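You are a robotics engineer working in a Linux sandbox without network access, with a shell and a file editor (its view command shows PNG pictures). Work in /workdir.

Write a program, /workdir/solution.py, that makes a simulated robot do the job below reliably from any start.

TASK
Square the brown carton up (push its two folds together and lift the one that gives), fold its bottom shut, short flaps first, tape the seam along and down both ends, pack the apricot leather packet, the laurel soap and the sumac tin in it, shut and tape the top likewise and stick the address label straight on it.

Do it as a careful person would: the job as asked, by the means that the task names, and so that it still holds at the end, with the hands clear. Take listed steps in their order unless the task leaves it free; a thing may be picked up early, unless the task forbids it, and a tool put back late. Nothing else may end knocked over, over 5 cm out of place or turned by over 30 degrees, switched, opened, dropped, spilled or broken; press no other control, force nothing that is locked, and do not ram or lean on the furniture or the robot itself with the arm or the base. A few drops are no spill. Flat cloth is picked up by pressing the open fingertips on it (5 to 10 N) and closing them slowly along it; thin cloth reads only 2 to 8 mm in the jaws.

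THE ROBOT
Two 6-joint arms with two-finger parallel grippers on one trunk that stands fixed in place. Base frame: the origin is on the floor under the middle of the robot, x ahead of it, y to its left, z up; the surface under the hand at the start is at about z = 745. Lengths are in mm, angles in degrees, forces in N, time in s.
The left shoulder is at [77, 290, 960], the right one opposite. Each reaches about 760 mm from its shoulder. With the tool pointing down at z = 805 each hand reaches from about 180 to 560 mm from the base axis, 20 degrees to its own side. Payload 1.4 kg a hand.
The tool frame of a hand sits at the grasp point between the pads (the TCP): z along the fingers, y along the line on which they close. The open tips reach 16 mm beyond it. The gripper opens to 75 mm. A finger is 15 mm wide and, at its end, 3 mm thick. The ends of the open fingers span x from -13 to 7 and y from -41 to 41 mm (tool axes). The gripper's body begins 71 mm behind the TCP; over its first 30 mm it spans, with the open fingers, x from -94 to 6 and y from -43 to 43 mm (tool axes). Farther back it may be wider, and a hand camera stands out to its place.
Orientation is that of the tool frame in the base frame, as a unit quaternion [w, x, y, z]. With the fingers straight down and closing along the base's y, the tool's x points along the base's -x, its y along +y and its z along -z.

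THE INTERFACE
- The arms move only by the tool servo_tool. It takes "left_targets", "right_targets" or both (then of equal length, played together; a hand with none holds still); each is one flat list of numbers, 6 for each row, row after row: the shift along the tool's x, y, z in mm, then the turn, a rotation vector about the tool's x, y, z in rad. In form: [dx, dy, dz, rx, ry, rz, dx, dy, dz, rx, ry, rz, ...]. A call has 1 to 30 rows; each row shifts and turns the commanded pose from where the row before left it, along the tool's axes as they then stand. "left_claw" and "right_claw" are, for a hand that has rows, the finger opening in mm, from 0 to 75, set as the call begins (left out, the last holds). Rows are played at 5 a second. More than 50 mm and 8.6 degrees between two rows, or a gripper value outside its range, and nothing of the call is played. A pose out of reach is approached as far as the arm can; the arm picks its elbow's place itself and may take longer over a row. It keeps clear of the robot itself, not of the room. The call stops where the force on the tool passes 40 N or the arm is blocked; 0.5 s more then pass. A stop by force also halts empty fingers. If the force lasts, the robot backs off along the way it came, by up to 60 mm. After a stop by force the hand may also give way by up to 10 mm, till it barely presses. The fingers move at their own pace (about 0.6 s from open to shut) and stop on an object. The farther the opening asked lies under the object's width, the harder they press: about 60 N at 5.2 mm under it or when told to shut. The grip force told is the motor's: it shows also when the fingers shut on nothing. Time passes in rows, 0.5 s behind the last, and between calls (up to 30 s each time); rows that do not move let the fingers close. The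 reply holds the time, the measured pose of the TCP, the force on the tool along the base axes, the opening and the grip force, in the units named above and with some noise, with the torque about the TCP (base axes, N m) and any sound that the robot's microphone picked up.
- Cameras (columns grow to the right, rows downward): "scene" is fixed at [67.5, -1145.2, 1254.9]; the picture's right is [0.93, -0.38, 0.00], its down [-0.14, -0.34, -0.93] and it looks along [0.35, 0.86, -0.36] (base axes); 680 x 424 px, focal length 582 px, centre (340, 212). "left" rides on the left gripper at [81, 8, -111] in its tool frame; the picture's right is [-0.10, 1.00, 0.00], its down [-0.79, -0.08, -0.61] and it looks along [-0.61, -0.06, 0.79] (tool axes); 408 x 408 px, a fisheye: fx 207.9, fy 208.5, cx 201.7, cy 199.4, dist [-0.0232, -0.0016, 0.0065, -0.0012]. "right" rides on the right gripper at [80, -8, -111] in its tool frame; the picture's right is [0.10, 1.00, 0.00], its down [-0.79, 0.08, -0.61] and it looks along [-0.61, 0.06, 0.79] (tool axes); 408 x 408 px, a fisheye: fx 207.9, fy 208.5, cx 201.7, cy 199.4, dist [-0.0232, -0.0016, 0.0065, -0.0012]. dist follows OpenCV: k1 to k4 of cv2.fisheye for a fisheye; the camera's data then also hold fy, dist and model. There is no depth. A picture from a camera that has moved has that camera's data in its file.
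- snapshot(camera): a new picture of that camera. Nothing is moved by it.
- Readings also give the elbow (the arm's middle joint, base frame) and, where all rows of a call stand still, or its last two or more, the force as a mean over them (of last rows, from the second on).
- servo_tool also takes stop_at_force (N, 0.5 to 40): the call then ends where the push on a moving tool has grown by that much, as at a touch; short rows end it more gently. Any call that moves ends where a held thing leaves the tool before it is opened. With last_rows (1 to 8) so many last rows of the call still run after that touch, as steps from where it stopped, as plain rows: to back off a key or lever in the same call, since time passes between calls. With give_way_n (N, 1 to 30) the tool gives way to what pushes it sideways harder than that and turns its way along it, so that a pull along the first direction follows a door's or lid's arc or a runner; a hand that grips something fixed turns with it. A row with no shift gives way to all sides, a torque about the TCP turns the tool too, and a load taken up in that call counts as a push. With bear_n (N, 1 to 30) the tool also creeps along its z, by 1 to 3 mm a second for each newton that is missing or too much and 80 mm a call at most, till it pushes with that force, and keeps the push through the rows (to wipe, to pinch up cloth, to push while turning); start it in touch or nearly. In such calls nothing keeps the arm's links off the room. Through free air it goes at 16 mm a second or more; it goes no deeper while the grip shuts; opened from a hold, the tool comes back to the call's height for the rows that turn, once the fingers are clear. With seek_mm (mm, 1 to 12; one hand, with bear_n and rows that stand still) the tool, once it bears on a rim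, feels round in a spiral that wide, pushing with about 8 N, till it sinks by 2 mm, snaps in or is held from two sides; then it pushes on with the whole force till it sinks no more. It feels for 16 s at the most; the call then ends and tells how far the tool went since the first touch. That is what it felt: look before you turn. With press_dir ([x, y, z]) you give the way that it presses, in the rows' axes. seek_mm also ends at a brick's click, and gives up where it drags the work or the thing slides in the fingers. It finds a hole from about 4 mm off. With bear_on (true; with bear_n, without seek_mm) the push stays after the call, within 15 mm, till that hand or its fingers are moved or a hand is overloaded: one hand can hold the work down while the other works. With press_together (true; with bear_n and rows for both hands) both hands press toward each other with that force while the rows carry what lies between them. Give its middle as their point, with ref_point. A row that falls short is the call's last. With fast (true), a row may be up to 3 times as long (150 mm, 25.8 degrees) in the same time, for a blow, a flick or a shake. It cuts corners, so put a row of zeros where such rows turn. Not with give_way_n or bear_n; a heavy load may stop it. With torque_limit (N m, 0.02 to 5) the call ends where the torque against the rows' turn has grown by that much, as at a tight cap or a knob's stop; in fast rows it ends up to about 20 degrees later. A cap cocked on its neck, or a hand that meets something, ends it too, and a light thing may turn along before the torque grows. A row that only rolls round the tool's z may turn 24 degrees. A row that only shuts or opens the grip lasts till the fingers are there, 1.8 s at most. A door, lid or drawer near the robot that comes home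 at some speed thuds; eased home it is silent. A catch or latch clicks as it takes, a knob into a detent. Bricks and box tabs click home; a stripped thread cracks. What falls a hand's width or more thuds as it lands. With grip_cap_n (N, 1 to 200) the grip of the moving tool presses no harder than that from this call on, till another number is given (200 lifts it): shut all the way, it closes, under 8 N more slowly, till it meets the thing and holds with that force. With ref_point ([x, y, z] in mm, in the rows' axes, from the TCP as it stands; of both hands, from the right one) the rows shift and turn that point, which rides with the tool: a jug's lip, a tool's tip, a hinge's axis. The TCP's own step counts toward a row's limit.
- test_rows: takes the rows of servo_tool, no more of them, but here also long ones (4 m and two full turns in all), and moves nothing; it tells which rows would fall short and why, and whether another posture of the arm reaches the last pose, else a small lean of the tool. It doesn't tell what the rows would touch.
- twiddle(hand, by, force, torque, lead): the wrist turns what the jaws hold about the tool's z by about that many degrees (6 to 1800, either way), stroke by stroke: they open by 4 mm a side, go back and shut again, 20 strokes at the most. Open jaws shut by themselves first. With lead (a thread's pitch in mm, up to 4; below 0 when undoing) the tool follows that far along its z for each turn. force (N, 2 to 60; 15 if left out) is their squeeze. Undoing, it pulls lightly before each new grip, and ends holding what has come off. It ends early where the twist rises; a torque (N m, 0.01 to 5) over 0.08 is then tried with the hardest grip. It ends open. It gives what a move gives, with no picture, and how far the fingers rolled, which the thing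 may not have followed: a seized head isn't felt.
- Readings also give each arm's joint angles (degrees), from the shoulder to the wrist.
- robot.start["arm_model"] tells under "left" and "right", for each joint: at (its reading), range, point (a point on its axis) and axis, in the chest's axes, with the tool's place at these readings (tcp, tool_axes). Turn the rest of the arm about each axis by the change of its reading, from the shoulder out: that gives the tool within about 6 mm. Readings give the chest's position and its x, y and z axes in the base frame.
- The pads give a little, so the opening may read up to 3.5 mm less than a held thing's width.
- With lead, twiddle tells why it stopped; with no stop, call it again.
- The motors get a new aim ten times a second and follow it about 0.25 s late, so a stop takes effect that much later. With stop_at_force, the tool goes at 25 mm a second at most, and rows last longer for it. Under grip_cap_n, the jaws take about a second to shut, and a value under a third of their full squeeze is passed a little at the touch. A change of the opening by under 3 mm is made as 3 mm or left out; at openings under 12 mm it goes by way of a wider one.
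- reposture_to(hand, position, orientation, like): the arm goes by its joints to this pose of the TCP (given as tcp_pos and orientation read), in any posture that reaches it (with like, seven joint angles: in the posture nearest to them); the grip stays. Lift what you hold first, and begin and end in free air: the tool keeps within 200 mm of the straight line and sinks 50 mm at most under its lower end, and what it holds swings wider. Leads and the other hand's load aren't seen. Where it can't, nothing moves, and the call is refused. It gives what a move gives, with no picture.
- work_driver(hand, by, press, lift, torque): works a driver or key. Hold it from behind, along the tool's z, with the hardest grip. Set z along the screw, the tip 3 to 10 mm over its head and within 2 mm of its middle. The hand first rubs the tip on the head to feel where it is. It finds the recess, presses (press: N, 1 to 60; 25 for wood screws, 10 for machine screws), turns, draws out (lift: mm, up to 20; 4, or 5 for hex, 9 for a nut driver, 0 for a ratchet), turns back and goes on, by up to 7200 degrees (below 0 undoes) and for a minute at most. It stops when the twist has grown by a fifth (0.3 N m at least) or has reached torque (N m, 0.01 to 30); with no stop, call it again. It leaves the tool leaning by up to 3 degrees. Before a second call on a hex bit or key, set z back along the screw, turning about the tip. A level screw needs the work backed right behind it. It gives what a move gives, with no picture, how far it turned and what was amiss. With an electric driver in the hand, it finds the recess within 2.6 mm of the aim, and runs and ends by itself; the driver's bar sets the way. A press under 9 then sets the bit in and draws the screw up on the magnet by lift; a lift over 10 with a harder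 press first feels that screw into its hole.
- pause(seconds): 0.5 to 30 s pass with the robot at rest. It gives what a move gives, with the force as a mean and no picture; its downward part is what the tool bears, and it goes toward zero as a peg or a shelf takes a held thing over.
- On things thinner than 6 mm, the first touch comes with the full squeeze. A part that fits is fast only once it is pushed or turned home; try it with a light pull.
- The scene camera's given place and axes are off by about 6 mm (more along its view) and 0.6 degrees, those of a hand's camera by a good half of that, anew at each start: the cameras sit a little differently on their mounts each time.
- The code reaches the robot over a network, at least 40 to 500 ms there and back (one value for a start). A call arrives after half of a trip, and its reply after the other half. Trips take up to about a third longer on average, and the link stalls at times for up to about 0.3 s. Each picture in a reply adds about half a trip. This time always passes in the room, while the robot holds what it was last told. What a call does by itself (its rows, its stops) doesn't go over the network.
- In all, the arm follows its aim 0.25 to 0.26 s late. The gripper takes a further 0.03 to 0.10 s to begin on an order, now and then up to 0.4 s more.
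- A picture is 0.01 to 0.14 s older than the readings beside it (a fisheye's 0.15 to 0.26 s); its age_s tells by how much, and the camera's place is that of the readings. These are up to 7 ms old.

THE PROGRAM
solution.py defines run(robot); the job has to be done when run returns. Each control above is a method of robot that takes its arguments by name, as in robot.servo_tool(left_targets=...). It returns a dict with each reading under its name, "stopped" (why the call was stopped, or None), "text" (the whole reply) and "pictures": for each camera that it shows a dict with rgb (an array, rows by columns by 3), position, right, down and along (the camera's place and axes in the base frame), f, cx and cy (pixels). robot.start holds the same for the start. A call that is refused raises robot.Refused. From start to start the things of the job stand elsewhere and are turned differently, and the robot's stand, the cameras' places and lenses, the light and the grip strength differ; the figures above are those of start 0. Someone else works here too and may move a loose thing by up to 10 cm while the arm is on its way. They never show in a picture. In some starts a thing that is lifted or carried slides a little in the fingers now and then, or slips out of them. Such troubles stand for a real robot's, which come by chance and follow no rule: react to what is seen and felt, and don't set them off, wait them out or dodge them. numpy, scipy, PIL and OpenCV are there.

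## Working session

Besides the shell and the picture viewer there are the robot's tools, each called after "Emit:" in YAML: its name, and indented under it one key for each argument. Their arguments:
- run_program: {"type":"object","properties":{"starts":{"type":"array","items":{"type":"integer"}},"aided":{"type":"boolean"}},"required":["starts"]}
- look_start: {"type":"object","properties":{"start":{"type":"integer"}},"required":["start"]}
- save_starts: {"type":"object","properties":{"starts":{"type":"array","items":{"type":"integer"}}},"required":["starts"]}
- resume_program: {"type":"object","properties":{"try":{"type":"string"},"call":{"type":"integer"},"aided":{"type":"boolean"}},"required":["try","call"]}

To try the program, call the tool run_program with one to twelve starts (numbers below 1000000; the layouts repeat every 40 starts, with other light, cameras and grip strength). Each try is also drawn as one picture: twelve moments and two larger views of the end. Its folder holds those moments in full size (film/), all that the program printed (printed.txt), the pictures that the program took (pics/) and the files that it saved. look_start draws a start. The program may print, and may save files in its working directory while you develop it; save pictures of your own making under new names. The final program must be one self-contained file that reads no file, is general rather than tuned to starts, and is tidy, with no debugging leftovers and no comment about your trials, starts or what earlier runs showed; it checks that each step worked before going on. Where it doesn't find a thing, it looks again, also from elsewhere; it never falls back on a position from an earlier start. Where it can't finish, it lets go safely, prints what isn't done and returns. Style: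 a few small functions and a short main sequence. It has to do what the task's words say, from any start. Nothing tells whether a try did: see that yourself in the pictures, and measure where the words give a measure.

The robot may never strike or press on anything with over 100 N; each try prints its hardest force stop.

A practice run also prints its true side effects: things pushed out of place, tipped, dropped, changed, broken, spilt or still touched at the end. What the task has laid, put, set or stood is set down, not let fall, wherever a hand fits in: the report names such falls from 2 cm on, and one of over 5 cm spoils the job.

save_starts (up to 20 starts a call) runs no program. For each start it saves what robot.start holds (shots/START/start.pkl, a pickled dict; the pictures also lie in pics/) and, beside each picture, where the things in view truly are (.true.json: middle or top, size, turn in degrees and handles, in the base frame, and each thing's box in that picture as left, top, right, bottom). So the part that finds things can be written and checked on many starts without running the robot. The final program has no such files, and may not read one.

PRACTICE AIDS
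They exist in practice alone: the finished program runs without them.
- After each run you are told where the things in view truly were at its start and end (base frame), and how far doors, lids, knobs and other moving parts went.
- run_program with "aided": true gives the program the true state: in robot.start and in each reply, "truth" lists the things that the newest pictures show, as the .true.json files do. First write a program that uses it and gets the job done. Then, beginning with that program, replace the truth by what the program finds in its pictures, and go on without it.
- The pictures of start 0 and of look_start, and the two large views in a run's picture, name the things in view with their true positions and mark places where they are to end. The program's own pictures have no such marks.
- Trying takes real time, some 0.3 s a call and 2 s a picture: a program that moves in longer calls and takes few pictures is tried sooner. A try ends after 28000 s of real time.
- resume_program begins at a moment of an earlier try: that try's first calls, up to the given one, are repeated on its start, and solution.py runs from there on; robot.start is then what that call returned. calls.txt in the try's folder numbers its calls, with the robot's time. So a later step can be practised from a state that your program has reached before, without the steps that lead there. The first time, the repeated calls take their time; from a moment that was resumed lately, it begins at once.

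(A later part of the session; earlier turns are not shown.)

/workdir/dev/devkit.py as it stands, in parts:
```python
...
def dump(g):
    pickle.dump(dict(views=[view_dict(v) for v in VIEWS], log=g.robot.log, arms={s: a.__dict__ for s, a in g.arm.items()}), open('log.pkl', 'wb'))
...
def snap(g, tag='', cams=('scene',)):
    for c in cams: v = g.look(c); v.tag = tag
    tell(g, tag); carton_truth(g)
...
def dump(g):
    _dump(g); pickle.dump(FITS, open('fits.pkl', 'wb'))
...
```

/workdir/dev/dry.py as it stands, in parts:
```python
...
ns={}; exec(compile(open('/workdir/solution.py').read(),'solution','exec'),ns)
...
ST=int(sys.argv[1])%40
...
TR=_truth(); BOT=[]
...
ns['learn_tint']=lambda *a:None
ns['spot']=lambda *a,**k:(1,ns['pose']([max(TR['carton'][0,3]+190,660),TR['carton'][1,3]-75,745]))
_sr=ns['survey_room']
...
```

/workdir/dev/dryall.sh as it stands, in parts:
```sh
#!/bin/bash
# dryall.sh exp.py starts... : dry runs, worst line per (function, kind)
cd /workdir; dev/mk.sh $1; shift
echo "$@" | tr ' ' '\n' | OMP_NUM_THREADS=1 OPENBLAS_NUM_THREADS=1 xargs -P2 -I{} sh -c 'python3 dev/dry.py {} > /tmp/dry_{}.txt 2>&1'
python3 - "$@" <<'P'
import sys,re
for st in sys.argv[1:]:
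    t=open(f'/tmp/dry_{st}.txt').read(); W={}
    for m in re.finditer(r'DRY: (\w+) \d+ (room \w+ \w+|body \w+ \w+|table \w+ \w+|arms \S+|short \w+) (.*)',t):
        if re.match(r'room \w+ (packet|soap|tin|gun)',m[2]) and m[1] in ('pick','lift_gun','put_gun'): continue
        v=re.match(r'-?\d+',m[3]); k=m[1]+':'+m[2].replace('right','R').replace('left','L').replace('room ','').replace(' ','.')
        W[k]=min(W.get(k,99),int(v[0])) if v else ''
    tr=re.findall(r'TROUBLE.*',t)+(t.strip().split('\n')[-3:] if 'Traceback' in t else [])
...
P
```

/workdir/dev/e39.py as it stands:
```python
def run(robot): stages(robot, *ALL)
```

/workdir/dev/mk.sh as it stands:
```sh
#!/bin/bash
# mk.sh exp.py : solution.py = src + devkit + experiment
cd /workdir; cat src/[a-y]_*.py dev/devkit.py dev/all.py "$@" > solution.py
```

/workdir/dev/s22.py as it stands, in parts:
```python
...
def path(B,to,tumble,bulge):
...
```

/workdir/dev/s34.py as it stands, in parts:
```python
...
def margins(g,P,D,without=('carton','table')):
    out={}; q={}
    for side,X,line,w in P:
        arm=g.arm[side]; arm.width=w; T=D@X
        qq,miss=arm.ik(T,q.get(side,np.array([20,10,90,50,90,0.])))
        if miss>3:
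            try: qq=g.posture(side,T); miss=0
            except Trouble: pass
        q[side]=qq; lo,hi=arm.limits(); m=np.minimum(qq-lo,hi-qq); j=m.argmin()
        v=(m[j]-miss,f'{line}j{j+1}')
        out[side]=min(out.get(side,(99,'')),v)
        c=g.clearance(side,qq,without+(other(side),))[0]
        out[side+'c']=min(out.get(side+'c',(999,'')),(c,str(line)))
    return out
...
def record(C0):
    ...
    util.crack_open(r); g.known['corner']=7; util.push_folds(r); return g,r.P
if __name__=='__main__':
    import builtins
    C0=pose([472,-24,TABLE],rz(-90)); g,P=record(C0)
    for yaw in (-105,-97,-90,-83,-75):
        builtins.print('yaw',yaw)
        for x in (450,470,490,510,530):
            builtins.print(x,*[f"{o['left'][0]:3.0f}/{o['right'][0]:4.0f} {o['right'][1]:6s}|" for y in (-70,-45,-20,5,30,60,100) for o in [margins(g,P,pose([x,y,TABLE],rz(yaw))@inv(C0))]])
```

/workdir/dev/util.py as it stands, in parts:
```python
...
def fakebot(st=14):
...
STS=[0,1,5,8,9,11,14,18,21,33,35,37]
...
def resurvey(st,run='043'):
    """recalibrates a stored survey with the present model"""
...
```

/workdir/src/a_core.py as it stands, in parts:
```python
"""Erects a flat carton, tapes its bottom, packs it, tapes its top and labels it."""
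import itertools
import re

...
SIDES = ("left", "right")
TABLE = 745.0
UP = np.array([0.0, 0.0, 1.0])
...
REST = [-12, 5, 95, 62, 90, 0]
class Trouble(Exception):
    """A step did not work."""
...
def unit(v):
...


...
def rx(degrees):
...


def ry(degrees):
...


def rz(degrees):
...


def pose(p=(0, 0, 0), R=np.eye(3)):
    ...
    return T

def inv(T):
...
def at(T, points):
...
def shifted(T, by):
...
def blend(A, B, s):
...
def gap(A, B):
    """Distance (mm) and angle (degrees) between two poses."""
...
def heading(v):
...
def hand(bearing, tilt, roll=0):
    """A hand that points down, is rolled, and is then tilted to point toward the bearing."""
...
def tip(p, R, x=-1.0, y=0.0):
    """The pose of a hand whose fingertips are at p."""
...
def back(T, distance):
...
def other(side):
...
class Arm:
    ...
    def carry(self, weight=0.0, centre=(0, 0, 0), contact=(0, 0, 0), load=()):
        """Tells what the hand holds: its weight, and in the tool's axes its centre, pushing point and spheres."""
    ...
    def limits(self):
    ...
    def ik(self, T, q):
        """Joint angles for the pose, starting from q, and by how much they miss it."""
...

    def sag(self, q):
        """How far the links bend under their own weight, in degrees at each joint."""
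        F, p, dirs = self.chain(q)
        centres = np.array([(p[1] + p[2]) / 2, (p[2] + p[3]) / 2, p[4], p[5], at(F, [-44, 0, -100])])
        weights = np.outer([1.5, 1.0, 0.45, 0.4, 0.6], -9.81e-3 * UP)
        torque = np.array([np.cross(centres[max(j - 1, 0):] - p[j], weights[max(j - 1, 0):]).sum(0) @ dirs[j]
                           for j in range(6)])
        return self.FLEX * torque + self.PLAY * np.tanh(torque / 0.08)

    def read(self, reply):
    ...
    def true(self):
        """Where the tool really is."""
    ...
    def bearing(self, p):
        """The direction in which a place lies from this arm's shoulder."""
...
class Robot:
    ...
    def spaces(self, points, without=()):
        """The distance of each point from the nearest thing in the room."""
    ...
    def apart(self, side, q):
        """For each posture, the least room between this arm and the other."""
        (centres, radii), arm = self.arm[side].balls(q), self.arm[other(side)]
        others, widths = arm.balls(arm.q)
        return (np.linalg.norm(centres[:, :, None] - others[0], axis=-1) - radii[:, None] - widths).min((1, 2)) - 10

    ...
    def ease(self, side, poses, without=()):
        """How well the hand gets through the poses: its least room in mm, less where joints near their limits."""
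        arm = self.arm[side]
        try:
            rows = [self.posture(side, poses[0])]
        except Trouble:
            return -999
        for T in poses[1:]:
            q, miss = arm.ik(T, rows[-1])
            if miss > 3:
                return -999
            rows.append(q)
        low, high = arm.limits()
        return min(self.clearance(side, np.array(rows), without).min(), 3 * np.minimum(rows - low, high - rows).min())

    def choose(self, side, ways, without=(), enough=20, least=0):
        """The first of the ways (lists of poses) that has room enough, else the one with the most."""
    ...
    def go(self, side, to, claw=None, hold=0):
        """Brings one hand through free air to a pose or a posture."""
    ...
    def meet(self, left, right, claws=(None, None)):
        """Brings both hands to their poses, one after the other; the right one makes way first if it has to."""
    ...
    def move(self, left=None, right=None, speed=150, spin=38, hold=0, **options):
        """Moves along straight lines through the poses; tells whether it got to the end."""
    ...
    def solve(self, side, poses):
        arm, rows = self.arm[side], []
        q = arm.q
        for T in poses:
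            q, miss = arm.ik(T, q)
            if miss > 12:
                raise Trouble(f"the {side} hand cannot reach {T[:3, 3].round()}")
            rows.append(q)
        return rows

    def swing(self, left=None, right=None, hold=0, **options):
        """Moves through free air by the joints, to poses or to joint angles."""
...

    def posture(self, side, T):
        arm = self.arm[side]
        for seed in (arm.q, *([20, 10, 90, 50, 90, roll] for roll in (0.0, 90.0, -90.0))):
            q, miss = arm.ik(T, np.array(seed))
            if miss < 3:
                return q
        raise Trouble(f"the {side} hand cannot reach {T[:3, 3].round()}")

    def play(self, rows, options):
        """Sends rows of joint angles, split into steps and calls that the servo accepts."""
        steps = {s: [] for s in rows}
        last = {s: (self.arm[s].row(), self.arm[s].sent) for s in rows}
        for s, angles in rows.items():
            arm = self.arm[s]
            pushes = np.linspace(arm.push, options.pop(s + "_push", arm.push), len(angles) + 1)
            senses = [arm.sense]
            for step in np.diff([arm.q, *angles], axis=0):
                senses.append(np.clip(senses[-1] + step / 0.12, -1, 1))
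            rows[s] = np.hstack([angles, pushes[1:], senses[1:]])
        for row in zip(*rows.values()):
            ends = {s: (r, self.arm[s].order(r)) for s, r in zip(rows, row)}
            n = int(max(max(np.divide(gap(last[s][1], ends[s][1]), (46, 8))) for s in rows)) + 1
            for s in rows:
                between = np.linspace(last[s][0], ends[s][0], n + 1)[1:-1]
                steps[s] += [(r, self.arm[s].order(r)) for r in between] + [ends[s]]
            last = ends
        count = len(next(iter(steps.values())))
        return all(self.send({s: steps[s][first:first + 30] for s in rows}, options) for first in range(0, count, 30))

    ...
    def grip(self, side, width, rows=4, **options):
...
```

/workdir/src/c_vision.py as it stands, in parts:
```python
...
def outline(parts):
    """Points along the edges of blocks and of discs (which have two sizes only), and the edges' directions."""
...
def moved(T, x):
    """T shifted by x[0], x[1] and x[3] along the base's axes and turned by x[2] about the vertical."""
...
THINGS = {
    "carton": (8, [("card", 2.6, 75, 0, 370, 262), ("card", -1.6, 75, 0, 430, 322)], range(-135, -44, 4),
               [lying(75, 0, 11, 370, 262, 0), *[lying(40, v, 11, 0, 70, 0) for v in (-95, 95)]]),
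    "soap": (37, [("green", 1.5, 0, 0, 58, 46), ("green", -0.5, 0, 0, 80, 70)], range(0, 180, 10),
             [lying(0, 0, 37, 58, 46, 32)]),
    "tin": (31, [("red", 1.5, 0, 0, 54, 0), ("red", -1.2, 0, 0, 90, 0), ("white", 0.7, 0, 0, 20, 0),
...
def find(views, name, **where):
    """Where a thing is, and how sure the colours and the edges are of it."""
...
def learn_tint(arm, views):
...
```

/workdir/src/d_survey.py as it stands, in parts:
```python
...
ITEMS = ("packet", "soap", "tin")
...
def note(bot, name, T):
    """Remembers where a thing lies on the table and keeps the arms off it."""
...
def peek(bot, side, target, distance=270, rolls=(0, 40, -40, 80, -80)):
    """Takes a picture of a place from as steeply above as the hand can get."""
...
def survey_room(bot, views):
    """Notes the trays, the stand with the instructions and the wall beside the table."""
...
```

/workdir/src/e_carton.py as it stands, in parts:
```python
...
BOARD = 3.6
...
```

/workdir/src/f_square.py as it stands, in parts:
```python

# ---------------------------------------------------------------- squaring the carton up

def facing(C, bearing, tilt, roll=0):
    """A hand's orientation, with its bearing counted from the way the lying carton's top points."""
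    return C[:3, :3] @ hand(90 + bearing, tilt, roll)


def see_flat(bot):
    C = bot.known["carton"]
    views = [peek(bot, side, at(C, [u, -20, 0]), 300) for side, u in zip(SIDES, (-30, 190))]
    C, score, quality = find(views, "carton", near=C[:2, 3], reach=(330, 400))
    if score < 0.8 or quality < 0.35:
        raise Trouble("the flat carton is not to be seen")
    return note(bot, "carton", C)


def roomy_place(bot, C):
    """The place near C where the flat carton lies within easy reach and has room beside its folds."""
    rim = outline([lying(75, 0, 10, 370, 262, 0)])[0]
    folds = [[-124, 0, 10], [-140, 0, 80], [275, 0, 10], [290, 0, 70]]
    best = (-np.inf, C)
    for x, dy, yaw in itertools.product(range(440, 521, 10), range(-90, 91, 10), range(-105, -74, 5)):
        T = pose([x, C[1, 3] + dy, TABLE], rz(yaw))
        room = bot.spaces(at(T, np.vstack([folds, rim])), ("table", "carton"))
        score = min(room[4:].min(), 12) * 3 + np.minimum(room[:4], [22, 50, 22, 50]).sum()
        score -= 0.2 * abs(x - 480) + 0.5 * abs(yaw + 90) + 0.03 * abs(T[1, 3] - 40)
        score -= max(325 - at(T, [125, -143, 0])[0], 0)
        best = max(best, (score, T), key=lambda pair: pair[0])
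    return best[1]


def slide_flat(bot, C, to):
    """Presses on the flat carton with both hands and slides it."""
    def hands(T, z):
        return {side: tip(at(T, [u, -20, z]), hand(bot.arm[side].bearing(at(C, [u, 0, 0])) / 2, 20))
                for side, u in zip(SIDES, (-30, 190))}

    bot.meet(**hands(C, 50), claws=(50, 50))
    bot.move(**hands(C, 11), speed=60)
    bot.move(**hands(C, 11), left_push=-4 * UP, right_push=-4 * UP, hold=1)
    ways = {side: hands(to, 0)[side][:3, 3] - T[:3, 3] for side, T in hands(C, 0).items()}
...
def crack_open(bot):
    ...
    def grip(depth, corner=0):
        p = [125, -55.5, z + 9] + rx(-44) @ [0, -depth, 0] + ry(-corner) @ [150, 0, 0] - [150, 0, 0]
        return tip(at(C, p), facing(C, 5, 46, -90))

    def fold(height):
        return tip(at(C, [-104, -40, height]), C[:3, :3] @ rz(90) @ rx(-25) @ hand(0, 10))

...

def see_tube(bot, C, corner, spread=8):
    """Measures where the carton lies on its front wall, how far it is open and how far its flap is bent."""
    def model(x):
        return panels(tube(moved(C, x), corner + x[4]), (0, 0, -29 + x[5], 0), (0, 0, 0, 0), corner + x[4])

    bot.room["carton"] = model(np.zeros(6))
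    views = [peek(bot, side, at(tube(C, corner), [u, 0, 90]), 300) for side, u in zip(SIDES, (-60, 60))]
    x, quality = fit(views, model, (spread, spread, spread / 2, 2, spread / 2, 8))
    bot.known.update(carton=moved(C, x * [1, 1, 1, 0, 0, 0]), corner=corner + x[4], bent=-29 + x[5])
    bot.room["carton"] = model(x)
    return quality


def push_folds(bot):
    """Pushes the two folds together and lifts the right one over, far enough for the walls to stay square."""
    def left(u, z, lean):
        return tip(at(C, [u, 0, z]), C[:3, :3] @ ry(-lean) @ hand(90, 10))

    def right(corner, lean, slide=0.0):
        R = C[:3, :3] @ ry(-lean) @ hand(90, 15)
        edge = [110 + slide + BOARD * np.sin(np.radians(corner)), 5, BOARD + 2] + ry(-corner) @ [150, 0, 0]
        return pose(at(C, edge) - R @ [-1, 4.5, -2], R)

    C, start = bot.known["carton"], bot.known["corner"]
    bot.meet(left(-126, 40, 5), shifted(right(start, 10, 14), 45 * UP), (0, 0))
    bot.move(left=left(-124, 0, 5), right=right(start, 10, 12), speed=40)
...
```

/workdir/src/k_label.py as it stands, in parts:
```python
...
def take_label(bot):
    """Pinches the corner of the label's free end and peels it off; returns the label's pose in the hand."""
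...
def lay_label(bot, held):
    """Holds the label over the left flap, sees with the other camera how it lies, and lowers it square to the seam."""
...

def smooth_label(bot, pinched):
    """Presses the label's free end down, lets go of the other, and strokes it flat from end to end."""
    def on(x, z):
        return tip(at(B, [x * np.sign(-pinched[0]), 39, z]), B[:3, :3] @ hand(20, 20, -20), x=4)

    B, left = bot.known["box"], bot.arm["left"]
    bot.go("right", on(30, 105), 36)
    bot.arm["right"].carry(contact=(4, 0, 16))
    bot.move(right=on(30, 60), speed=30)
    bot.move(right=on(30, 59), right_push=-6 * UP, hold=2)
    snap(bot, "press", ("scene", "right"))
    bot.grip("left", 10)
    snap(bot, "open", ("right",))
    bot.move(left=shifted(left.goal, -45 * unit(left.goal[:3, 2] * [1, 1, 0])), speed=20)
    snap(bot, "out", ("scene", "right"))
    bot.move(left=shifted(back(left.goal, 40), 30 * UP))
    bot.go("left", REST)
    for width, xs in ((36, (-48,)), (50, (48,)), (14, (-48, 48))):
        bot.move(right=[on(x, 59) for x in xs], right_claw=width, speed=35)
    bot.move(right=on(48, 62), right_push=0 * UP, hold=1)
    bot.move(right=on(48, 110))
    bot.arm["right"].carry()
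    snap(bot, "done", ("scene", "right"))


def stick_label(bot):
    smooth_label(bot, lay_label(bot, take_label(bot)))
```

View /workdir/v/a.png

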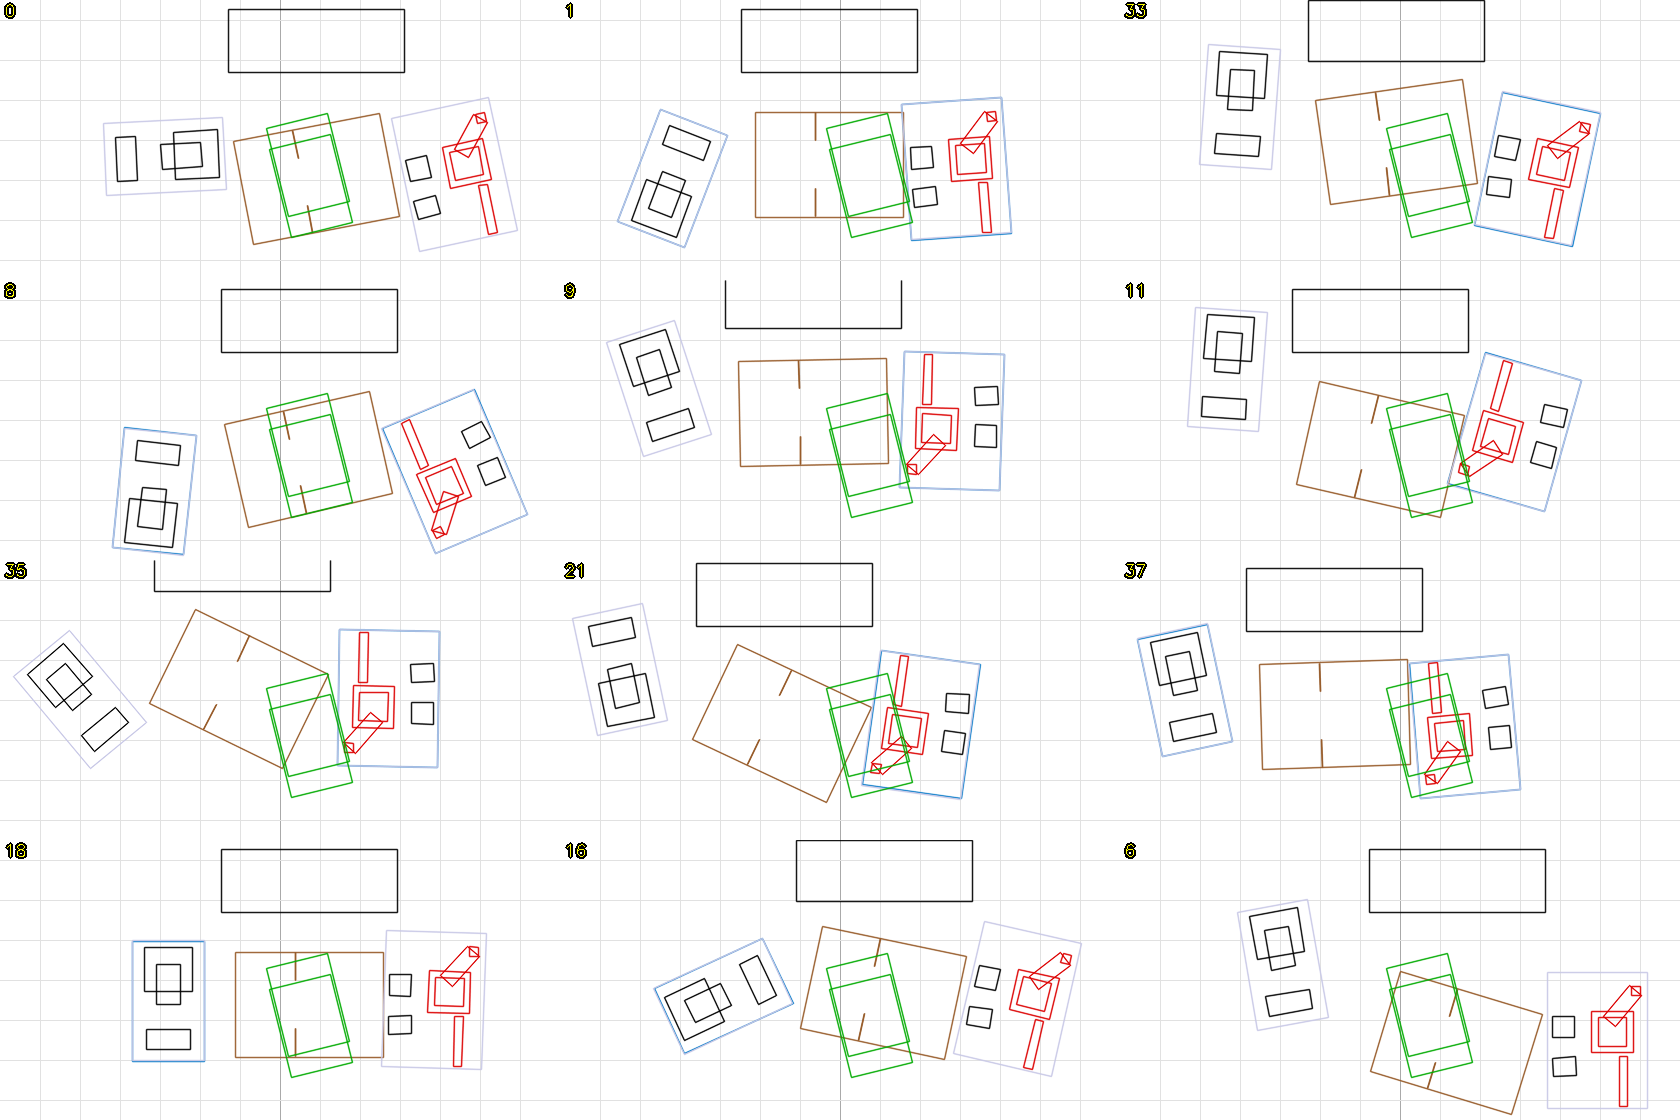

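```bash
cd /workdir/dev; cat > s36.py <<'E'
from util import *
R={}
for st in STS:
    H,arms,T,n=resurvey(st)
    for a in arms.values(): a.tint=np.zeros(3); learn_tint(a,H)
    g=fakebot(st); g.arm=arms
    F={name:find(H,name) for name in ("carton","gun","label",*ITEMS)}
    for k,f in F.items(): note(g,k,f[0])
    survey_room(g,H); S=g.room['stand'][0][0]@inv(pose([0,0,0],ry(12))@pose([70,0,150])); C=g.known['carton']
    R[st]=(g.room,g.known)
    print(st,'stand',S[:2,3].round(),round(heading(S[:3,0])),'wall',g.room['wall'][0][0][1,3]-100,'C',C[:2,3].round(),round(heading(C[:3,0])),*[f'{k[:3]} {f[1]:.2f}/{f[2]:.2f}' for k,f in F.items()])
pickle.dump(R,open('rooms.pkl','wb'))
E
time python3 s36.py
```

```text
0 stand [676. -86.] 0 wall 497.0 C [397. -26.] -81 car 1.30/0.48 gun 1.38/0.52 lab 1.15/0.58 pac 1.05/0.48 soa 1.10/0.57 tin 1.19/0.56
1 stand [632. 190.] 12 wall 625.0 C [446. 112.] -88 car 1.24/0.51 gun 1.36/0.53 lab 1.12/0.55 pac 1.07/0.57 soa 1.20/0.57 tin 1.23/0.53
5 stand [ 688. -118.] 12 wall 521.0 C [447. -37.] -81 car 1.31/0.51 gun 1.42/0.53 lab 1.12/0.55 pac 1.18/0.55 soa 1.18/0.57 tin 1.11/0.55
8 stand [648. -38.] -6 wall 517.0 C [396.   9.] -76 car 1.23/0.48 gun 1.18/0.47 lab 1.15/0.55 pac 1.19/0.60 soa 1.10/0.57 tin 1.06/0.53
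9 stand [712. 118.] -6 wall 649.0 C [529. 133.] -88 car 1.33/0.51 gun 1.34/0.55 lab 1.04/0.48 pac 0.93/0.53 soa 1.11/0.59 tin 1.14/0.48
11 stand [700. -14.] 12 wall 657.0 C [437. 119.] -104 car 1.31/0.44 gun 1.34/0.53 lab 1.02/0.51 pac 0.93/0.48 soa 1.18/0.56 tin 1.12/0.51
14 stand [692. -62.] -12 wall 509.0 C [483. -32.] -90 car 1.24/0.51 gun 1.41/0.56 lab 1.11/0.53 pac 1.04/0.50 soa 1.13/0.62 tin 1.15/0.53
18 stand [ 672. -194.] 6 wall 509.0 C [440.  -5.] -91 car 1.16/0.49 gun 1.38/0.55 lab 1.07/0.52 pac 1.16/0.56 soa 1.23/0.58 tin 1.13/0.48
21 stand [684. 118.] 0 wall 669.0 C [473. 209.] -116 car 1.36/0.44 gun 1.44/0.48 lab 1.14/0.52 pac 0.65/0.49 soa 1.18/0.56 tin 1.17/0.52
33 stand [652. -54.] 6 wall 609.0 C [484.  82.] -83 car 1.32/0.48 gun 1.34/0.55 lab 1.08/0.52 pac 1.00/0.55 soa 1.13/0.60 tin 1.18/0.50
35 stand [732. 274.] 6 wall 709.0 C [565. 166.] -117 car 1.33/0.48 gun 1.35/0.55 lab 0.99/0.51 pac 0.97/0.54 soa 1.10/0.55 tin 1.10/0.48
37 stand [704. 162.] -6 wall 773.0 C [466. 243.] -87 car 1.26/0.50 gun 1.42/0.51 lab 1.04/0.52 pac 0.88/0.51 soa 1.17/0.60 tin 1.18/0.48
real	1m51.821s
user	2m49.620s
sys	0m1.365s
```

```bash
cd /workdir; python3 - <<'E'
p='src/f_square.py'; s=open(p).read()
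s=s.replace('''        return tip(at(C, p), facing(C, 5, 46, -90))''','''        return tip(at(C, p), C[:3, :3] @ rx(-44) @ rz(SKEW) @ hand(90, 90, -90))''')
s=s.replace('''rz(90) @ rx(-25) @ hand(0, 10))''','''rz(90) @ rx(-LEAN) @ hand(0, 10))''')
s=s.replace('''        R = C[:3, :3] @ ry(-lean) @ hand(90, 15)
''','''        R = C[:3, :3] @ ry(-lean) @ hand(90, np.interp(lean, [12, 40], [15, PITCH]))
''')
s=s.replace("def facing(","SKEW, LEAN, PITCH = 5, 25, 15\n\n\ndef facing(")
open(p,'w').write(s)
p='dev/s34.py'; s=open(p).read()
s=s.replace("""        out[side+'c']=min""","""        arm.q=qq
        if len(q)==2: out['arms']=min(out.get('arms',(999,'')),(g.apart(side,qq)[0]+10,str(line)))
        out[side+'c']=min""")
s=s[:s.index("if __name__")]+'''if __name__=='__main__':
    import builtins
    C0=pose([472,-24,TABLE],rz(-90))
    for util.SKEW,util.LEAN,util.PITCH in eval(sys.argv[1]):
      g,P=record(C0); builtins.print(util.SKEW,util.LEAN,util.PITCH)
      for yaw in (-95,-85,-75):
        for x in (440,460,480):
            builtins.print(yaw,x,*[f"{o['left'][0]:3.0f}/{o['right'][0]:4.0f} {o['right'][1]:5s} a{o['arms'][0]:.0f}@{o['arms'][1]:3s}|" for y in (-60,-20,20,60,110) for o in [margins(g,P,pose([x,y,TABLE],rz(yaw))@inv(C0))]])
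'''
open(p,'w').write(s)
E
cd dev; python3 s34.py "[(5,25,15),(20,15,30)]"; grep -n "" ../src/f_square.py | grep -E "^(77|78|105|107|109|11[0-7]|145|15[2-9]|16[0-2]):" | cut -c1-100
```

```text
5 25 15
-95 440  28/ -85 77j3  a29@77 |  27/ -48 113j6 a45@109|  26/ -73 117j6 a51@89 |  23/-119 159j4 a53@89 |  19/-159 161j4 a58@89 |
-95 460  25/ -47 77j3  a38@109|  24/ -37 113j6 a42@109|  23/ -65 159j4 a51@89 |  20/-120 161j4 a52@89 |  17/-313 161j2 a56@89 |
-95 480   9/ -10 77j3  a38@109|  20/ -27 113j6 a39@109|  19/ -93 159j4 a48@109|  17/-109 161j4 a51@89 |  13/-129 155j4 a54@89 |
-85 440  31/ -45 77j3  a38@109|  36/ -25 77j3  a38@109|  34/  -7 113j6 a38@109|  32/-281 161j2 a38@109|  28/-105 159j4 a47@109|
-85 460   2/  -5 77j3  a38@109|  34/   1 77j3  a38@109|  32/   0 113j6 a38@109|  30/ -83 159j4 a38@109|  26/ -88 159j4 a44@109|
-85 480 -17/   4 77j3  a39@109|  31/   6 77j3  a38@109|  30/ -23 159j4 a38@109|  28/ -63 161j4 a38@109|  24/ -56 159j4 a41@109|
-75 440   0/   5 78j3  a38@109|  39/   5 77j3  a38@109|  41/   6 77j3  a38@109|  39/   4 159j4 a38@109|  35/ -31 159j4 a38@109|
-75 460   2/  10 78j3  a39@109|  34/   9 77j3  a38@109|  40/  11 77j3  a38@109|  38/ -43 159j4 a38@109|  34/ -33 159j4 a38@109|
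-75 480  -3/  15 77j3  a44@109|  14/  14 77j3  a38@109|  38/  11 159j4 a38@109|  36/ -16 159j4 a38@109|  33/ -46 159j4 a38@109|
20 15 30
-95 440  28/ -85 77j3  a29@77 |  27/ -25 77j3  a51@89 |  26/ -26 113j6 a51@89 |  23/ -42 113j6 a53@89 |  19/ -64 159j4 a58@89 |
-95 460  25/ -47 77j3  a49@78 |  24/   0 78j3  a51@89 |  23/ -18 113j6 a51@89 |  20/ -34 113j6 a52@89 |  17/ -60 159j4 a56@89 |
-95 480   9/ -10 77j3  a51@89 |  20/   2 113j6 a51@89 |  19/ -11 113j6 a51@89 |  17/ -27 113j6 a51@89 |  13/ -58 159j4 a54@89 |
-85 440  31/ -45 77j3  a51@89 |  36/ -25 77j3  a51@89 |  34/   2 77j3  a51@89 |  32/   2 113j6 a51@89 |  28/ -11 113j6 a51@89 |
-85 460   2/  -5 77j3  a51@89 |  34/   1 77j3  a51@89 |  32/   5 77j3  a51@89 |  30/   4 113j6 a51@89 |  26/  -4 113j6 a51@89 |
-85 480 -17/   4 77j3  a49@89 |  31/   6 77j3  a51@89 |  30/   9 77j3  a51@89 |  28/   5 113j6 a51@89 |  24/   1 113j6 a51@89 |
-75 440   0/   5 78j3  a51@89 |  39/   5 77j3  a51@89 |  41/   6 77j3  a51@89 |  39/  10 77j3  a51@89 |  35/   9 113j6 a51@89 |
-75 460   2/  10 78j3  a52@89 |  34/   9 77j3  a51@89 |  40/  11 77j3  a51@89 |  38/  14 77j3  a51@89 |  34/  11 113j6 a51@89 |
-75 480  -3/  15 77j3  a53@89 |  14/  14 77j3  a51@89 |  38/  15 77j3  a51@89 |  36/  17 113j6 a51@89 |  33/  12 113j6 a51@89 |
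77:    bot.meet(press(50), hook(-143, 45), (50, 28))
78:    bot.move(left=press(22), right=hook(-143, 12))
105:    bot.move(right=grip(68), right_push=0 * UP, speed=20)
107:    bot.move(right=grip(40), speed=30)
109:    bot.move(left=back(bot.arm["left"].goal, 30), left_push=0 * UP, left_claw=0)
110:    bot.move(left=[fold(40), fold(15)])
111:    bot.move(left=fold(5), left_push=-6 * UP, speed=30)
112:    for corner in (15, 30, 48):
113:        bot.move(right=grip(40, corner), right_push=2 * C[:3, :3] @ ry(-corner) @ UP, speed=30)
114:    snap(bot, "lifted")
115:    bot.move(right=grip(40, 18), right_push=0 * UP, speed=40)
116:    bot.grip("right", 30)
117:    bot.move(right=back(bot.arm["right"].goal, 50), left=fold(60), left_push=0 * UP, speed=60)
145:    bot.meet(left(-126, 40, 5), shifted(right(start, 10, 14), 45 * UP), (0, 0))
152:        bot.move(left=left(slide - 114, 1 if corner < 30 else 4, lean), right=right(corner, over
153:                 left_push=push * [1, 1, 0], right_push=-push, speed=40)
154:        snap(bot, corner)
155:    bot.move(left=left(slide - 114, 4, 35), right=right(96, 40, slide), left_push=0 * UP,
156:             right_push=-3.5 * C[:3, 0] - 8 * UP, speed=10)
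157:    bot.move(left=[left(slide - 150, 50, 35), left(slide - 270, 190, 25)])
158:    for corner, side, down in ((110, 1.8, 8), (130, 1, 7), (148, 0, 6)):
159:        bot.move(right=right(corner, 40, slide), right_push=-side * C[:3, 0] - down * UP, speed=
160:    snap(bot, "over")
161:    bot.move(right=[right(corner, 40, slide) for corner in (130, 110, 90)], right_push=0 * UP, s
162:    bot.move(right=shifted(right(90, 30, slide + 30), 30 * UP))
```

```bash
cd /workdir; python3 - <<'E'
p='src/f_square.py'; s=open(p).read()
tail=s[s.index('def see_tube('):s.index('def push_folds(')]
new='''

# ---------------------------------------------------------------- squaring the carton up

def facing(C, bearing, tilt, roll=0):
    """A hand's orientation, with its bearing counted from the way the lying carton's top points."""
    return C[:3, :3] @ hand(90 + bearing, tilt, roll)


def at_edge(C, v, z, opening=28, tilt=48):
    """The right hand with its lower fingertip at the near edge of the flat carton C."""
    R = facing(C, 15, tilt, -90)
    return tip(at(C, [115, v, z]), R, y=-np.sign(R[2, 1]) * (opening / 2 + 1.5))


def at_flap(C, depth, z, corner=0, skew=25):
    """The right hand on the upper long flap, bent up, when the walls have opened to this corner angle."""
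    p = [115, -55.5, z + 9] + rx(-44) @ [0, -depth, 0] + ry(-corner) @ [150, 0, 0] - [150, 0, 0]
    return tip(at(C, p), C[:3, :3] @ rx(-44) @ rz(skew) @ hand(90, 90, -90))


def at_left_fold(C, u, z, lean, v=0):
    return tip(at(C, [u, v, z]), C[:3, :3] @ ry(-lean) @ hand(90, 10))


def at_right_fold(C, corner, lean, slide=0.0):
    R = C[:3, :3] @ ry(-lean) @ hand(90, np.interp(lean, [12, 40], [15, 32]))
    edge = [110 + slide + BOARD * np.sin(np.radians(corner)), 5, BOARD + 2] + ry(-corner) @ [150, 0, 0]
    return pose(at(C, edge) - R @ [-1, 4.5, -2], R)


def see_flat(bot):
    C = bot.known["carton"]
    views = [peek(bot, side, at(C, [u, -20, 0]), 300) for side, u in zip(SIDES, (-30, 190))]
    C, score, quality = find(views, "carton", near=C[:2, 3], reach=(330, 400))
    print("flat", C[:2, 3], heading(C[:3, 0]).round(), round(score, 2), round(quality, 2))
    if score < 0.8 or quality < 0.35:
        raise Trouble("the flat carton is not to be seen")
    return note(bot, "carton", C)


def handiness(bot, C):
    """The least room that the flat carton and the hands that open it would have at C."""
    poses = {"left": [at_left_fold(C, -126, 12, 5), at_left_fold(C, -104, 5, 14, -40)],
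             "right": [at_edge(C, -143, 0), at_flap(C, 40, 0, 48), shifted(at_right_fold(C, 7, 10, 14), 6 * UP),
                       at_right_fold(C, 148, 40, 135)]}
    rim = at(C, outline(THINGS["carton"][3][:1])[0])
    return min(bot.spaces(rim, ("table", "carton")).min() + 8,
               *[bot.ease(side, [T], ("table", "carton", other(side))) for side in SIDES for T in poses[side]])


def roomy_place(bot, C):
    """The place near C where the flat carton can best be opened."""
    def worth(T):
        return min(handiness(bot, T), 20) - np.dot(gap(C, T), (0.02, 0.05))

    rng, best = np.random.default_rng(0), pose([465, C[1, 3], TABLE], rz(-82))
    most = worth(best)
    for scale in np.geomspace(40, 4, 300):
        T = moved(best, rng.normal(0, scale * np.array([0.6, 1, 0.25, 0])))
        most, best = max((most, best), (worth(T), T), key=lambda pair: pair[0])
    print("roomy", best[:2, 3], heading(best[:3, 0]).round(), round(handiness(bot, best)), "now", round(handiness(bot, C)))
    return best


def slide_flat(bot, C, to):
    """Presses on the flat carton with both hands and slides it."""
    def hands(T, z):
        return {side: tip(at(T, [u, 0, z]), hand(bot.arm[side].bearing(at(C, [u, 0, 0])) / 2, 15), x=4)
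                for side, u in zip(SIDES, (-30, 190))}

    bot.meet(**hands(C, 50), claws=(50, 50))
    bot.move(**hands(C, 11), speed=60)
    bot.move(**hands(C, 11), left_push=-4 * UP, right_push=-4 * UP, hold=1)
    ways = {side: hands(to, 0)[side][:3, 3] - T[:3, 3] for side, T in hands(C, 0).items()}
    drag = {side + "_push": 1.6 * way / max(np.linalg.norm(way), 15) - 4 * UP for side, way in ways.items()}
    bot.move(**hands(blend(C, to, 0.15), 11), **drag, speed=30)
    bot.move(**hands(to, 11), speed=40, hold=2)
    snap(bot, "slid")
    bot.move(**hands(to, 11), left_push=0 * UP, right_push=0 * UP, hold=1)
    bot.move(**hands(to, 60), left_claw=0, right_claw=0)
    note(bot, "carton", to)


def lay_out(bot):
    """Slides the flat carton to where both hands can work on it."""
    bot.swing(left=REST, right=REST, left_claw=0, right_claw=0)
    C = see_flat(bot)
    to = roomy_place(bot, C)
    for _ in range(4):
        if handiness(bot, C) > min(handiness(bot, to) - 5, 10):
            return
        slide_flat(bot, C, to)
        C = see_flat(bot)


def pinch_back_flap(bot, C):
    """Hooks a finger under the upper long flap where it overhangs, pinches it and bends it up."""
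    def press(z):
        return tip(at(C, [60, 5, z]), facing(C, -25, 25))

    right = bot.arm["right"]
    bot.meet(press(50), at_edge(C, -143, 45), (50, 28))
    bot.move(left=press(22), right=at_edge(C, -143, 12))
    bot.move(left=press(9), right=at_edge(C, -143, -2), speed=30)
    bot.move(left=press(9), right=at_edge(C, -143, -2), left_push=-20 * UP, right_push=-2 * UP, hold=2)
    z = right.true()[2, 3] - at_edge(C, -143, 0)[2, 3]
    bot.move(right=at_edge(C, -142, z + 2), right_push=0 * UP, speed=20)
    bot.move(right=at_edge(C, -126, z + 2), speed=20)
    bot.move(right=at_edge(C, -123, z + 7), right_push=6 * C[:3, 1], speed=10)
    bot.move(right=at_edge(C, -123, z + 12, 4), right_claw=0, right_push=4 * C[:3, 1] + 2 * UP, speed=15, hold=3)
    print("z", z, "width", right.width)
    for angle in (15, 30, 45, 60):
        along, normal = rx(-angle) @ [0, -1, 0], C[:3, :3] @ rx(-angle) @ UP
        bot.move(right=at_edge(C, -55.5 + 68 * along[1], z + 6 + 68 * along[2], 4, min(48, 90 - angle)),
                 right_push=5 * normal, speed=15)
    snap(bot, "bent")
    return z


def crack_open(bot):
    """Lifts the upper wall by its flap, so that the folds are no longer dead flat."""
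    def fold(height):
        return at_left_fold(C, -104, height, 14, -40)

    C = bot.known["carton"]
    z = pinch_back_flap(bot, C)
    bot.move(right=at_flap(C, 68, z, skew=8), right_push=0 * UP, speed=20)
    bot.grip("right", 14)
    bot.move(right=at_flap(C, 40, z), speed=30)
    print("deep", bot.grip("right", 0))
    bot.move(left=back(bot.arm["left"].goal, 30), left_push=0 * UP, left_claw=0)
    bot.move(left=[fold(40), fold(15)])
    bot.move(left=fold(5), left_push=-6 * UP, speed=30)
    for corner in (15, 30, 48):
        bot.move(right=at_flap(C, 40, z, corner), right_push=2 * C[:3, :3] @ ry(-corner) @ UP, speed=30)
    snap(bot, "lifted")
    bot.move(right=at_flap(C, 40, z, 18), right_push=0 * UP, speed=40)
    bot.grip("right", 30)
    bot.move(right=back(bot.arm["right"].goal, 50), left=fold(60), left_push=0 * UP, speed=60)
    see_tube(bot, C, 7)


'''+tail+'''def push_folds(bot):
    """Pushes the two folds together and lifts the right one over, far enough for the walls to stay square."""
    C, start = bot.known["carton"], bot.known["corner"]
    left, right = functools.partial(at_left_fold, C), functools.partial(at_right_fold, C)
'''+s[s.index('    bot.meet(left(-126, 40, 5)'):]
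open(p,'w').write(new)
p='src/a_core.py'; s=open(p).read()
s=s.replace('import itertools\n','import functools\nimport itertools\n')
open(p,'w').write(s)
E
python3 - <<'E'
import sys; sys.path.insert(0,'/workdir/dev')
from util import *
C=np.eye(4)
print(C[:3,:3]@rz(90)@rx(-25)@hand(0,10)); print(at_left_fold(C,0,0,25)[:3,:3]); print(at_left_fold(C,0,0,-25)[:3,:3])
E
```

```text
[[ 0.1 -0.9  0.4]
 [-1.   0.   0.2]
 [-0.2 -0.4 -0.9]]
[[ 0.1 -0.9  0.4]
 [-1.   0.   0.2]
 [-0.2 -0.4 -0.9]]
[[-0.1 -0.9 -0.4]
 [-1.   0.   0.2]
 [-0.2  0.4 -0.9]]
```

```bash
cd /workdir; python3 - <<'E'
p='dev/dry.py'; s=open(p).read()
s=s.replace("""ns['spot']=lambda *a,**k:(1,ns['pose']([max(TR['carton'][0,3]+190,660),TR['carton'][1,3]-75,745]))""","""STAND={0:(676,-86,0),1:(632,190,12),5:(688,-118,12),8:(648,-38,-6),9:(712,118,-6),11:(700,-14,12),14:(692,-62,-12),18:(672,-194,6),21:(684,118,0),33:(652,-54,6),35:(732,274,6),37:(704,162,-6)}.get(ST,(max(TR['carton'][0,3]+170,655),TR['carton'][1,3]-75,0))
ns['spot']=lambda *a,**k:(1,ns['pose']([*STAND[:2],745],ns['rz'](STAND[2])))""")
open(p,'w').write(s)
E
time dev/dryall.sh dev/e39.py $(seq 0 39); for i in $(seq 0 39); do echo -n "$i:"; grep roomy /tmp/dry_$i.txt | sed 's/roomy//; s/  */ /g' | tr '\n' ';'; done
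```

```text
0
1
2 lift_gun:body.R.cam put_gun:body.R.cam lay_on_end:body.R.cam
3
4
5 smooth_label:arms.body-cam7
6 TROUBLE the left hand cannot reach [ 468. -128.  809.] [crack_open, pinch_back_flap, meet, posture]
7
8 TROUBLE the right hand cannot reach [ 415. -352.  828.] [tape_bottom, take_gun, lift_gun, go, posture]
9 TROUBLE the right hand cannot reach [ 575. -218.  828.] [tape_bottom, take_gun, lift_gun, go, posture]
10 TROUBLE the left hand cannot reach [391.  18. 867.] [stick_label, smooth_label, move, solve]
11 TROUBLE the right hand cannot reach [ 559. -242.  828.] [tape_bottom, take_gun, lift_gun, go, posture]
12 TROUBLE the left hand cannot reach [507. -88. 809.] [crack_open, pinch_back_flap, meet, posture]
13
14
15
16
17
18
19 smooth_label:arms.body-cam7
20
21 TROUBLE the right hand cannot reach [306. 170. 812.] [crack_open, pinch_back_flap, meet, go, posture]
22
23
24
25
26
27 smooth_label:arms.body-cam7
28
29
30 smooth_label:arms.body-cam7
31 smooth_label:arms.body-cam7
32
33 smooth_label:arms.body-cam0 smooth_label:arms.j4-upper11
34 smooth_label:arms.body-cam0 smooth_label:arms.j4-upper11
35 TROUBLE the right hand cannot reach [393. 130. 812.] [crack_open, pinch_back_flap, meet, go, posture]
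36
37 TROUBLE the right hand cannot reach [332. 118. 812.] [crack_open, pinch_back_flap, meet, go, posture]
38 TROUBLE the left hand cannot reach [391.  18. 867.] [stick_label, smooth_label, move, solve]
39
0: [408.5 -13.8] -66.0 12 now -999;1: [455.8 137.5] -77.0 20 now -999;2: [453.7 -31.9] -77.0 17 now -999;3: [419.2 -31.1] -69.0 16 now -999;4: [497.8 7.6] -89.0 20 now -999;5: [463.8 -28.1] -77.0 20 now 2;6: [458.1 -72.5] -78.0 18 now -999;7: [485.8 34.4] -86.0 20 now -1;8: [426.8 73.6] -73.0 14 now -999;9: [464.5 144. ] -74.0 21 now -999;10: [463.2 74.4] -80.0 20 now -999;11: [455.5 123.9] -81.0 7 now -999;12: [505. -31.4] -86.0 1 now -4;13: [447.2 8.3] -75.0 18 now -999;14: [440.9 -29.3] -74.0 17 now 14;15: [475.2 -41. ] -82.0 13 now -999;16: [509.8 -19.5] -91.0 21 now -999;17: [431. -11.6] -71.0 20 now -999;18: [444.7 37.1] -74.0 20 now 0;19: [414. -23.3] -66.0 21 now 4;20: [435.6 -10.7] -72.0 17 now -999;21: [484.5 212.9] -115.0 -999 now -999;22: [503.1 -23.4] -90.0 19 now 2;23: [463.6 -35. ] -79.0 17 now -999;24: [482.3 -16.6] -80.0 21 now -26;25: [454.9 -41.5] -77.0 17 now -999;26: [458.8 4.2] -80.0 9 now 0;27: [493.4 23.9] -88.0 20 now -999;28: [491.3 23.3] -87.0 20 now 1;29: [484.1 43.7] -85.0 20 now -999;30: [414.5 -0.5] -66.0 21 now -999;31: [498.1 15.4] -89.0 18 now -999;32: [432.9 -11.3] -73.0 16 now -999;33: [478.8 83.9] -82.0 20 now 1;34: [424.5 -10.9] -69.0 20 now -25;35: [573.2 168.7] -116.0 -999 now -999;36: [496.5 32.8] -89.0 16 now -16;37: [472.4 238.5] -88.0 -999 now -999;38: [416.8 -21.3] -67.0 20 now -999;39: [422.8 -17.1] -69.0 21 now -999;
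real	8m8.437s
user	15m14.432s
sys	0m28.730s
```

```bash
cd /workdir; grep -n "def handiness" -A24 src/f_square.py; grep -h "smooth_label\|lay_label" /tmp/dry_33.txt /tmp/dry_5.txt | head; grep -h "^grip\|^dip" /tmp/dry_{33,5,10,38,14}.txt
```

```text
42:def handiness(bot, C):
43-    """The least room that the flat carton and the hands that open it would have at C."""
44-    poses = {"left": [at_left_fold(C, -126, 12, 5), at_left_fold(C, -104, 5, 14, -40)],
45-             "right": [at_edge(C, -143, 0), at_flap(C, 40, 0, 48), shifted(at_right_fold(C, 7, 10, 14), 6 * UP),
46-                       at_right_fold(C, 148, 40, 135)]}
47-    rim = at(C, outline(THINGS["carton"][3][:1])[0])
48-    return min(bot.spaces(rim, ("table", "carton")).min() + 8,
49-               *[bot.ease(side, [T], ("table", "carton", other(side))) for side in SIDES for T in poses[side]])
50-
51-
52-def roomy_place(bot, C):
53-    """The place near C where the flat carton can best be opened."""
54-    def worth(T):
55-        return min(handiness(bot, T), 20) - np.dot(gap(C, T), (0.02, 0.05))
56-
57-    rng, best = np.random.default_rng(0), pose([465, C[1, 3], TABLE], rz(-82))
58-    most = worth(best)
59-    for scale in np.geomspace(40, 4, 300):
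60-        T = moved(best, rng.normal(0, scale * np.array([0.6, 1, 0.25, 0])))
61-        most, best = max((most, best), (worth(T), T), key=lambda pair: pair[0])
62-    print("roomy", best[:2, 3], heading(best[:3, 0]).round(), round(handiness(bot, best)), "now", round(handiness(bot, C)))
63-    return best
64-
65-
66-def slide_flat(bot, C, to):
DRY: smooth_label 642 arms body-cam 10 [379. -45. 873.] [457. -25. 894.]
DRY: smooth_label 643 arms body-cam 0 [379. -45. 873.] [457. -25. 881.]
DRY: smooth_label 646 arms body-cam 0 [379. -45. 873.] [457. -25. 881.]
DRY: smooth_label 648 arms body-cam 0 [376. -47. 875.] [457. -25. 881.]
DRY: smooth_label 651 arms j4-upper 11 [300. -66. 926.] [457. -25. 881.]
DRY: smooth_label 637 arms body-cam 8 [377. -33. 872.] [457. -25. 882.]
DRY: smooth_label 638 arms body-cam 7 [377. -33. 872.] [457. -25. 881.]
DRY: smooth_label 641 arms body-cam 7 [377. -33. 872.] [457. -25. 881.]
DRY: smooth_label 643 arms body-cam 7 [374. -32. 878.] [457. -25. 881.]
grip 3
grip [ 0.   1.  -0.3]
dip 21.999999999999996 0.6 0.6
grip 3
grip [ 0.3  0.9 -0.3]
dip 22.000000000000004 0.6 0.6
grip 3
grip [ 0.7 -0.2 -0.7]
dip 10.0 0.6 0.6
grip 3
grip [ 0.7 -0.2 -0.7]
dip 10.0 0.6 0.6
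grip 3
grip [-0.8  0.4 -0.4]
dip 16.0 0.6 0.6
```

```bash
cd /workdir; python3 - <<'E'
p='src/a_core.py'; s=open(p).read()
i=s.index('        arm = self.arm[side]\n        try:\n            rows = [self.posture'); j=s.index('        low, high = arm.limits()\n        return min(self.clearance')
s=s[:i]+'''        arm, rows = self.arm[side], []
        for T in poses:
            q, miss = arm.ik(T, rows[-1]) if rows else arm.reach(T)
            if miss > 3:
                return -40 - miss
            rows.append(q)
'''+s[j:]
i=s.index('    def posture(self'); j=s.index('    def play(self')
s=s[:i]+'''    def posture(self, side, T):
        q, miss = self.arm[side].reach(T)
        if miss > 3:
            raise Trouble(f"the {side} hand cannot reach {T[:3, 3].round()}")
        return q

'''+s[j:]
s=s.replace('''    def sag(self, q):''','''    def reach(self, T):
        """Like ik, from the present posture or else from one of some usual ones."""
        best = self.ik(T, self.q)
        for roll in (0.0, 90.0, -90.0):
            if best[1] > 3:
                best = min(best, self.ik(T, np.array([20, 10, 90, 50, 90, roll])), key=lambda pair: pair[1])
        return best

    def sag(self, q):''')
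open(p,'w').write(s)
p='src/f_square.py'; s=open(p).read()
s=s.replace('''def at_left_fold(''','''def on_flat(C, z):
    """The left hand on the middle of the flat carton."""
    return tip(at(C, [60, 5, z]), facing(C, -25, 25))


def at_left_fold(''')
s=s.replace('''    def press(z):
        return tip(at(C, [60, 5, z]), facing(C, -25, 25))

''','')
s=s.replace('press(50)','on_flat(C, 50)').replace('press(22)','on_flat(C, 22)').replace('press(9)','on_flat(C, 9)')
s=s.replace('''{"left": [at_left_fold(C, -126, 12, 5),''','''{"left": [on_flat(C, 50), at_left_fold(C, -126, 12, 5),''')
open(p,'w').write(s)
p='src/k_label.py'; s=open(p).read()
i=s.index('def smooth_label'); j=s.index('def stick_label')
s=s[:i]+'''def on_label(bot, x, z, turns=(20, 20, -20)):
    B = bot.known["box"]
    return tip(at(B, [x, 39, z]), B[:3, :3] @ hand(*turns), x=4)


def hand_over(bot, x):
    """Presses the label down at its free end, and takes the left hand off the other."""
    left, right = bot.arm["left"], bot.arm["right"]
    bot.grip("right", 0)
    above, down = bot.choose("right", ([on_label(bot, x, z, (bearing, tilt, roll)) for z in (100, 60)]
                                       for tilt in (20, 32, 44) for bearing in (20, 55, 90) for roll in (0, -45, 45)),
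                             ("carton",), enough=25)
    bot.go("right", above)
    right.carry(contact=(4, 0, 16))
    bot.move(right=down, speed=30)
    bot.move(right=down, right_push=-6 * UP, hold=2)
    snap(bot, "press", ("scene", "right"))
    bot.grip("left", 10)
    snap(bot, "open", ("right",))
    bot.move(left=shifted(left.goal, -35 * unit(left.goal[:3, 2] * [1, 1, 0])), speed=20)
    snap(bot, "out", ("scene", "right"))
    bot.move(left=shifted(left.goal, 30 * UP))
    bot.move(right=down, right_push=0 * UP, hold=1)
    bot.move(right=above, speed=40)
    bot.go("left", REST)


def smooth_label(bot, x):
    """Strokes the label flat from the end that is stuck."""
    way = np.sign(x)
    bot.go("right", on_label(bot, x, 95), 36)
    bot.move(right=on_label(bot, x, 60), speed=30)
    bot.move(right=on_label(bot, x, 59), right_push=-6 * UP, hold=1)
    for width, xs in ((36, (-48,)), (50, (48,)), (14, (-48, 48))):
        bot.move(right=[on_label(bot, x * way, 59) for x in xs], right_claw=width, speed=35)
    bot.move(right=on_label(bot, 48 * way, 62), right_push=0 * UP, hold=1)
    bot.move(right=on_label(bot, 48 * way, 110))
    bot.arm["right"].carry()
    snap(bot, "done", ("scene", "right"))


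def stick_label(bot):
    free_end = -30 * np.sign(lay_label(bot, take_label(bot))[0])
    hand_over(bot, free_end)
    smooth_label(bot, free_end)
'''
open(p,'w').write(s)
E
time dev/dryall.sh dev/e39.py 5 6 10 12 33 34 38 21 35 37 0 14; for i in 5 6 10 12 33 34 38 21 35 37 0 14; do echo -n "$i:"; grep roomy /tmp/dry_$i.txt | sed 's/roomy//; s/  */ /g' | tr '\n' ';'; done
```

```text
5
6 lift_gun:body.R.cam put_gun:body.R.cam lay_on_end:body.R.cam
10 TROUBLE the left hand cannot reach [392.  19. 867.] [stick_label, hand_over, move, solve]
12
33 TROUBLE the left hand finds no free way to [380. 368. 998.] [stick_label, hand_over, go, route]
34
38 TROUBLE the left hand cannot reach [392.  19. 867.] [stick_label, hand_over, move, solve]
21 pinch_back_flap:R.gun-17 crack_open:R.gun-26 TROUBLE the right hand cannot reach [ 521. -147.  828.] [tape_bottom, take_gun, lift_gun, go, posture]
35 TROUBLE the right hand cannot reach [ 579. -208.  828.] [tape_bottom, take_gun, lift_gun, go, posture]
37 pinch_back_flap:R.gun-19 TROUBLE the right hand cannot reach [333.  11. 810.] [crack_open, move, solve]
0
14
5: [459.5 -28.2] -77.0 20 now 2;6: [415.5 -68.3] -67.0 20 now -209;10: [463.2 74.4] -80.0 20 now -60;12: [507. -23.5] -87.0 1 now -4;33: [478.8 83.9] -82.0 20 now 1;34: [424.5 -10.9] -69.0 20 now -25;38: [416.8 -21.3] -67.0 20 now -118;21: [443.8 148.7] -77.0 1 now -240;35: [459.9 151.8] -71.0 20 now -187;37: [425. 146.8] -79.0 -1 now -125;0: [408.5 -13.8] -66.0 12 now -70;14: [440.9 -29.3] -74.0 17 now 14;
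real	4m5.626s
user	5m57.388s
sys	0m7.329s
```

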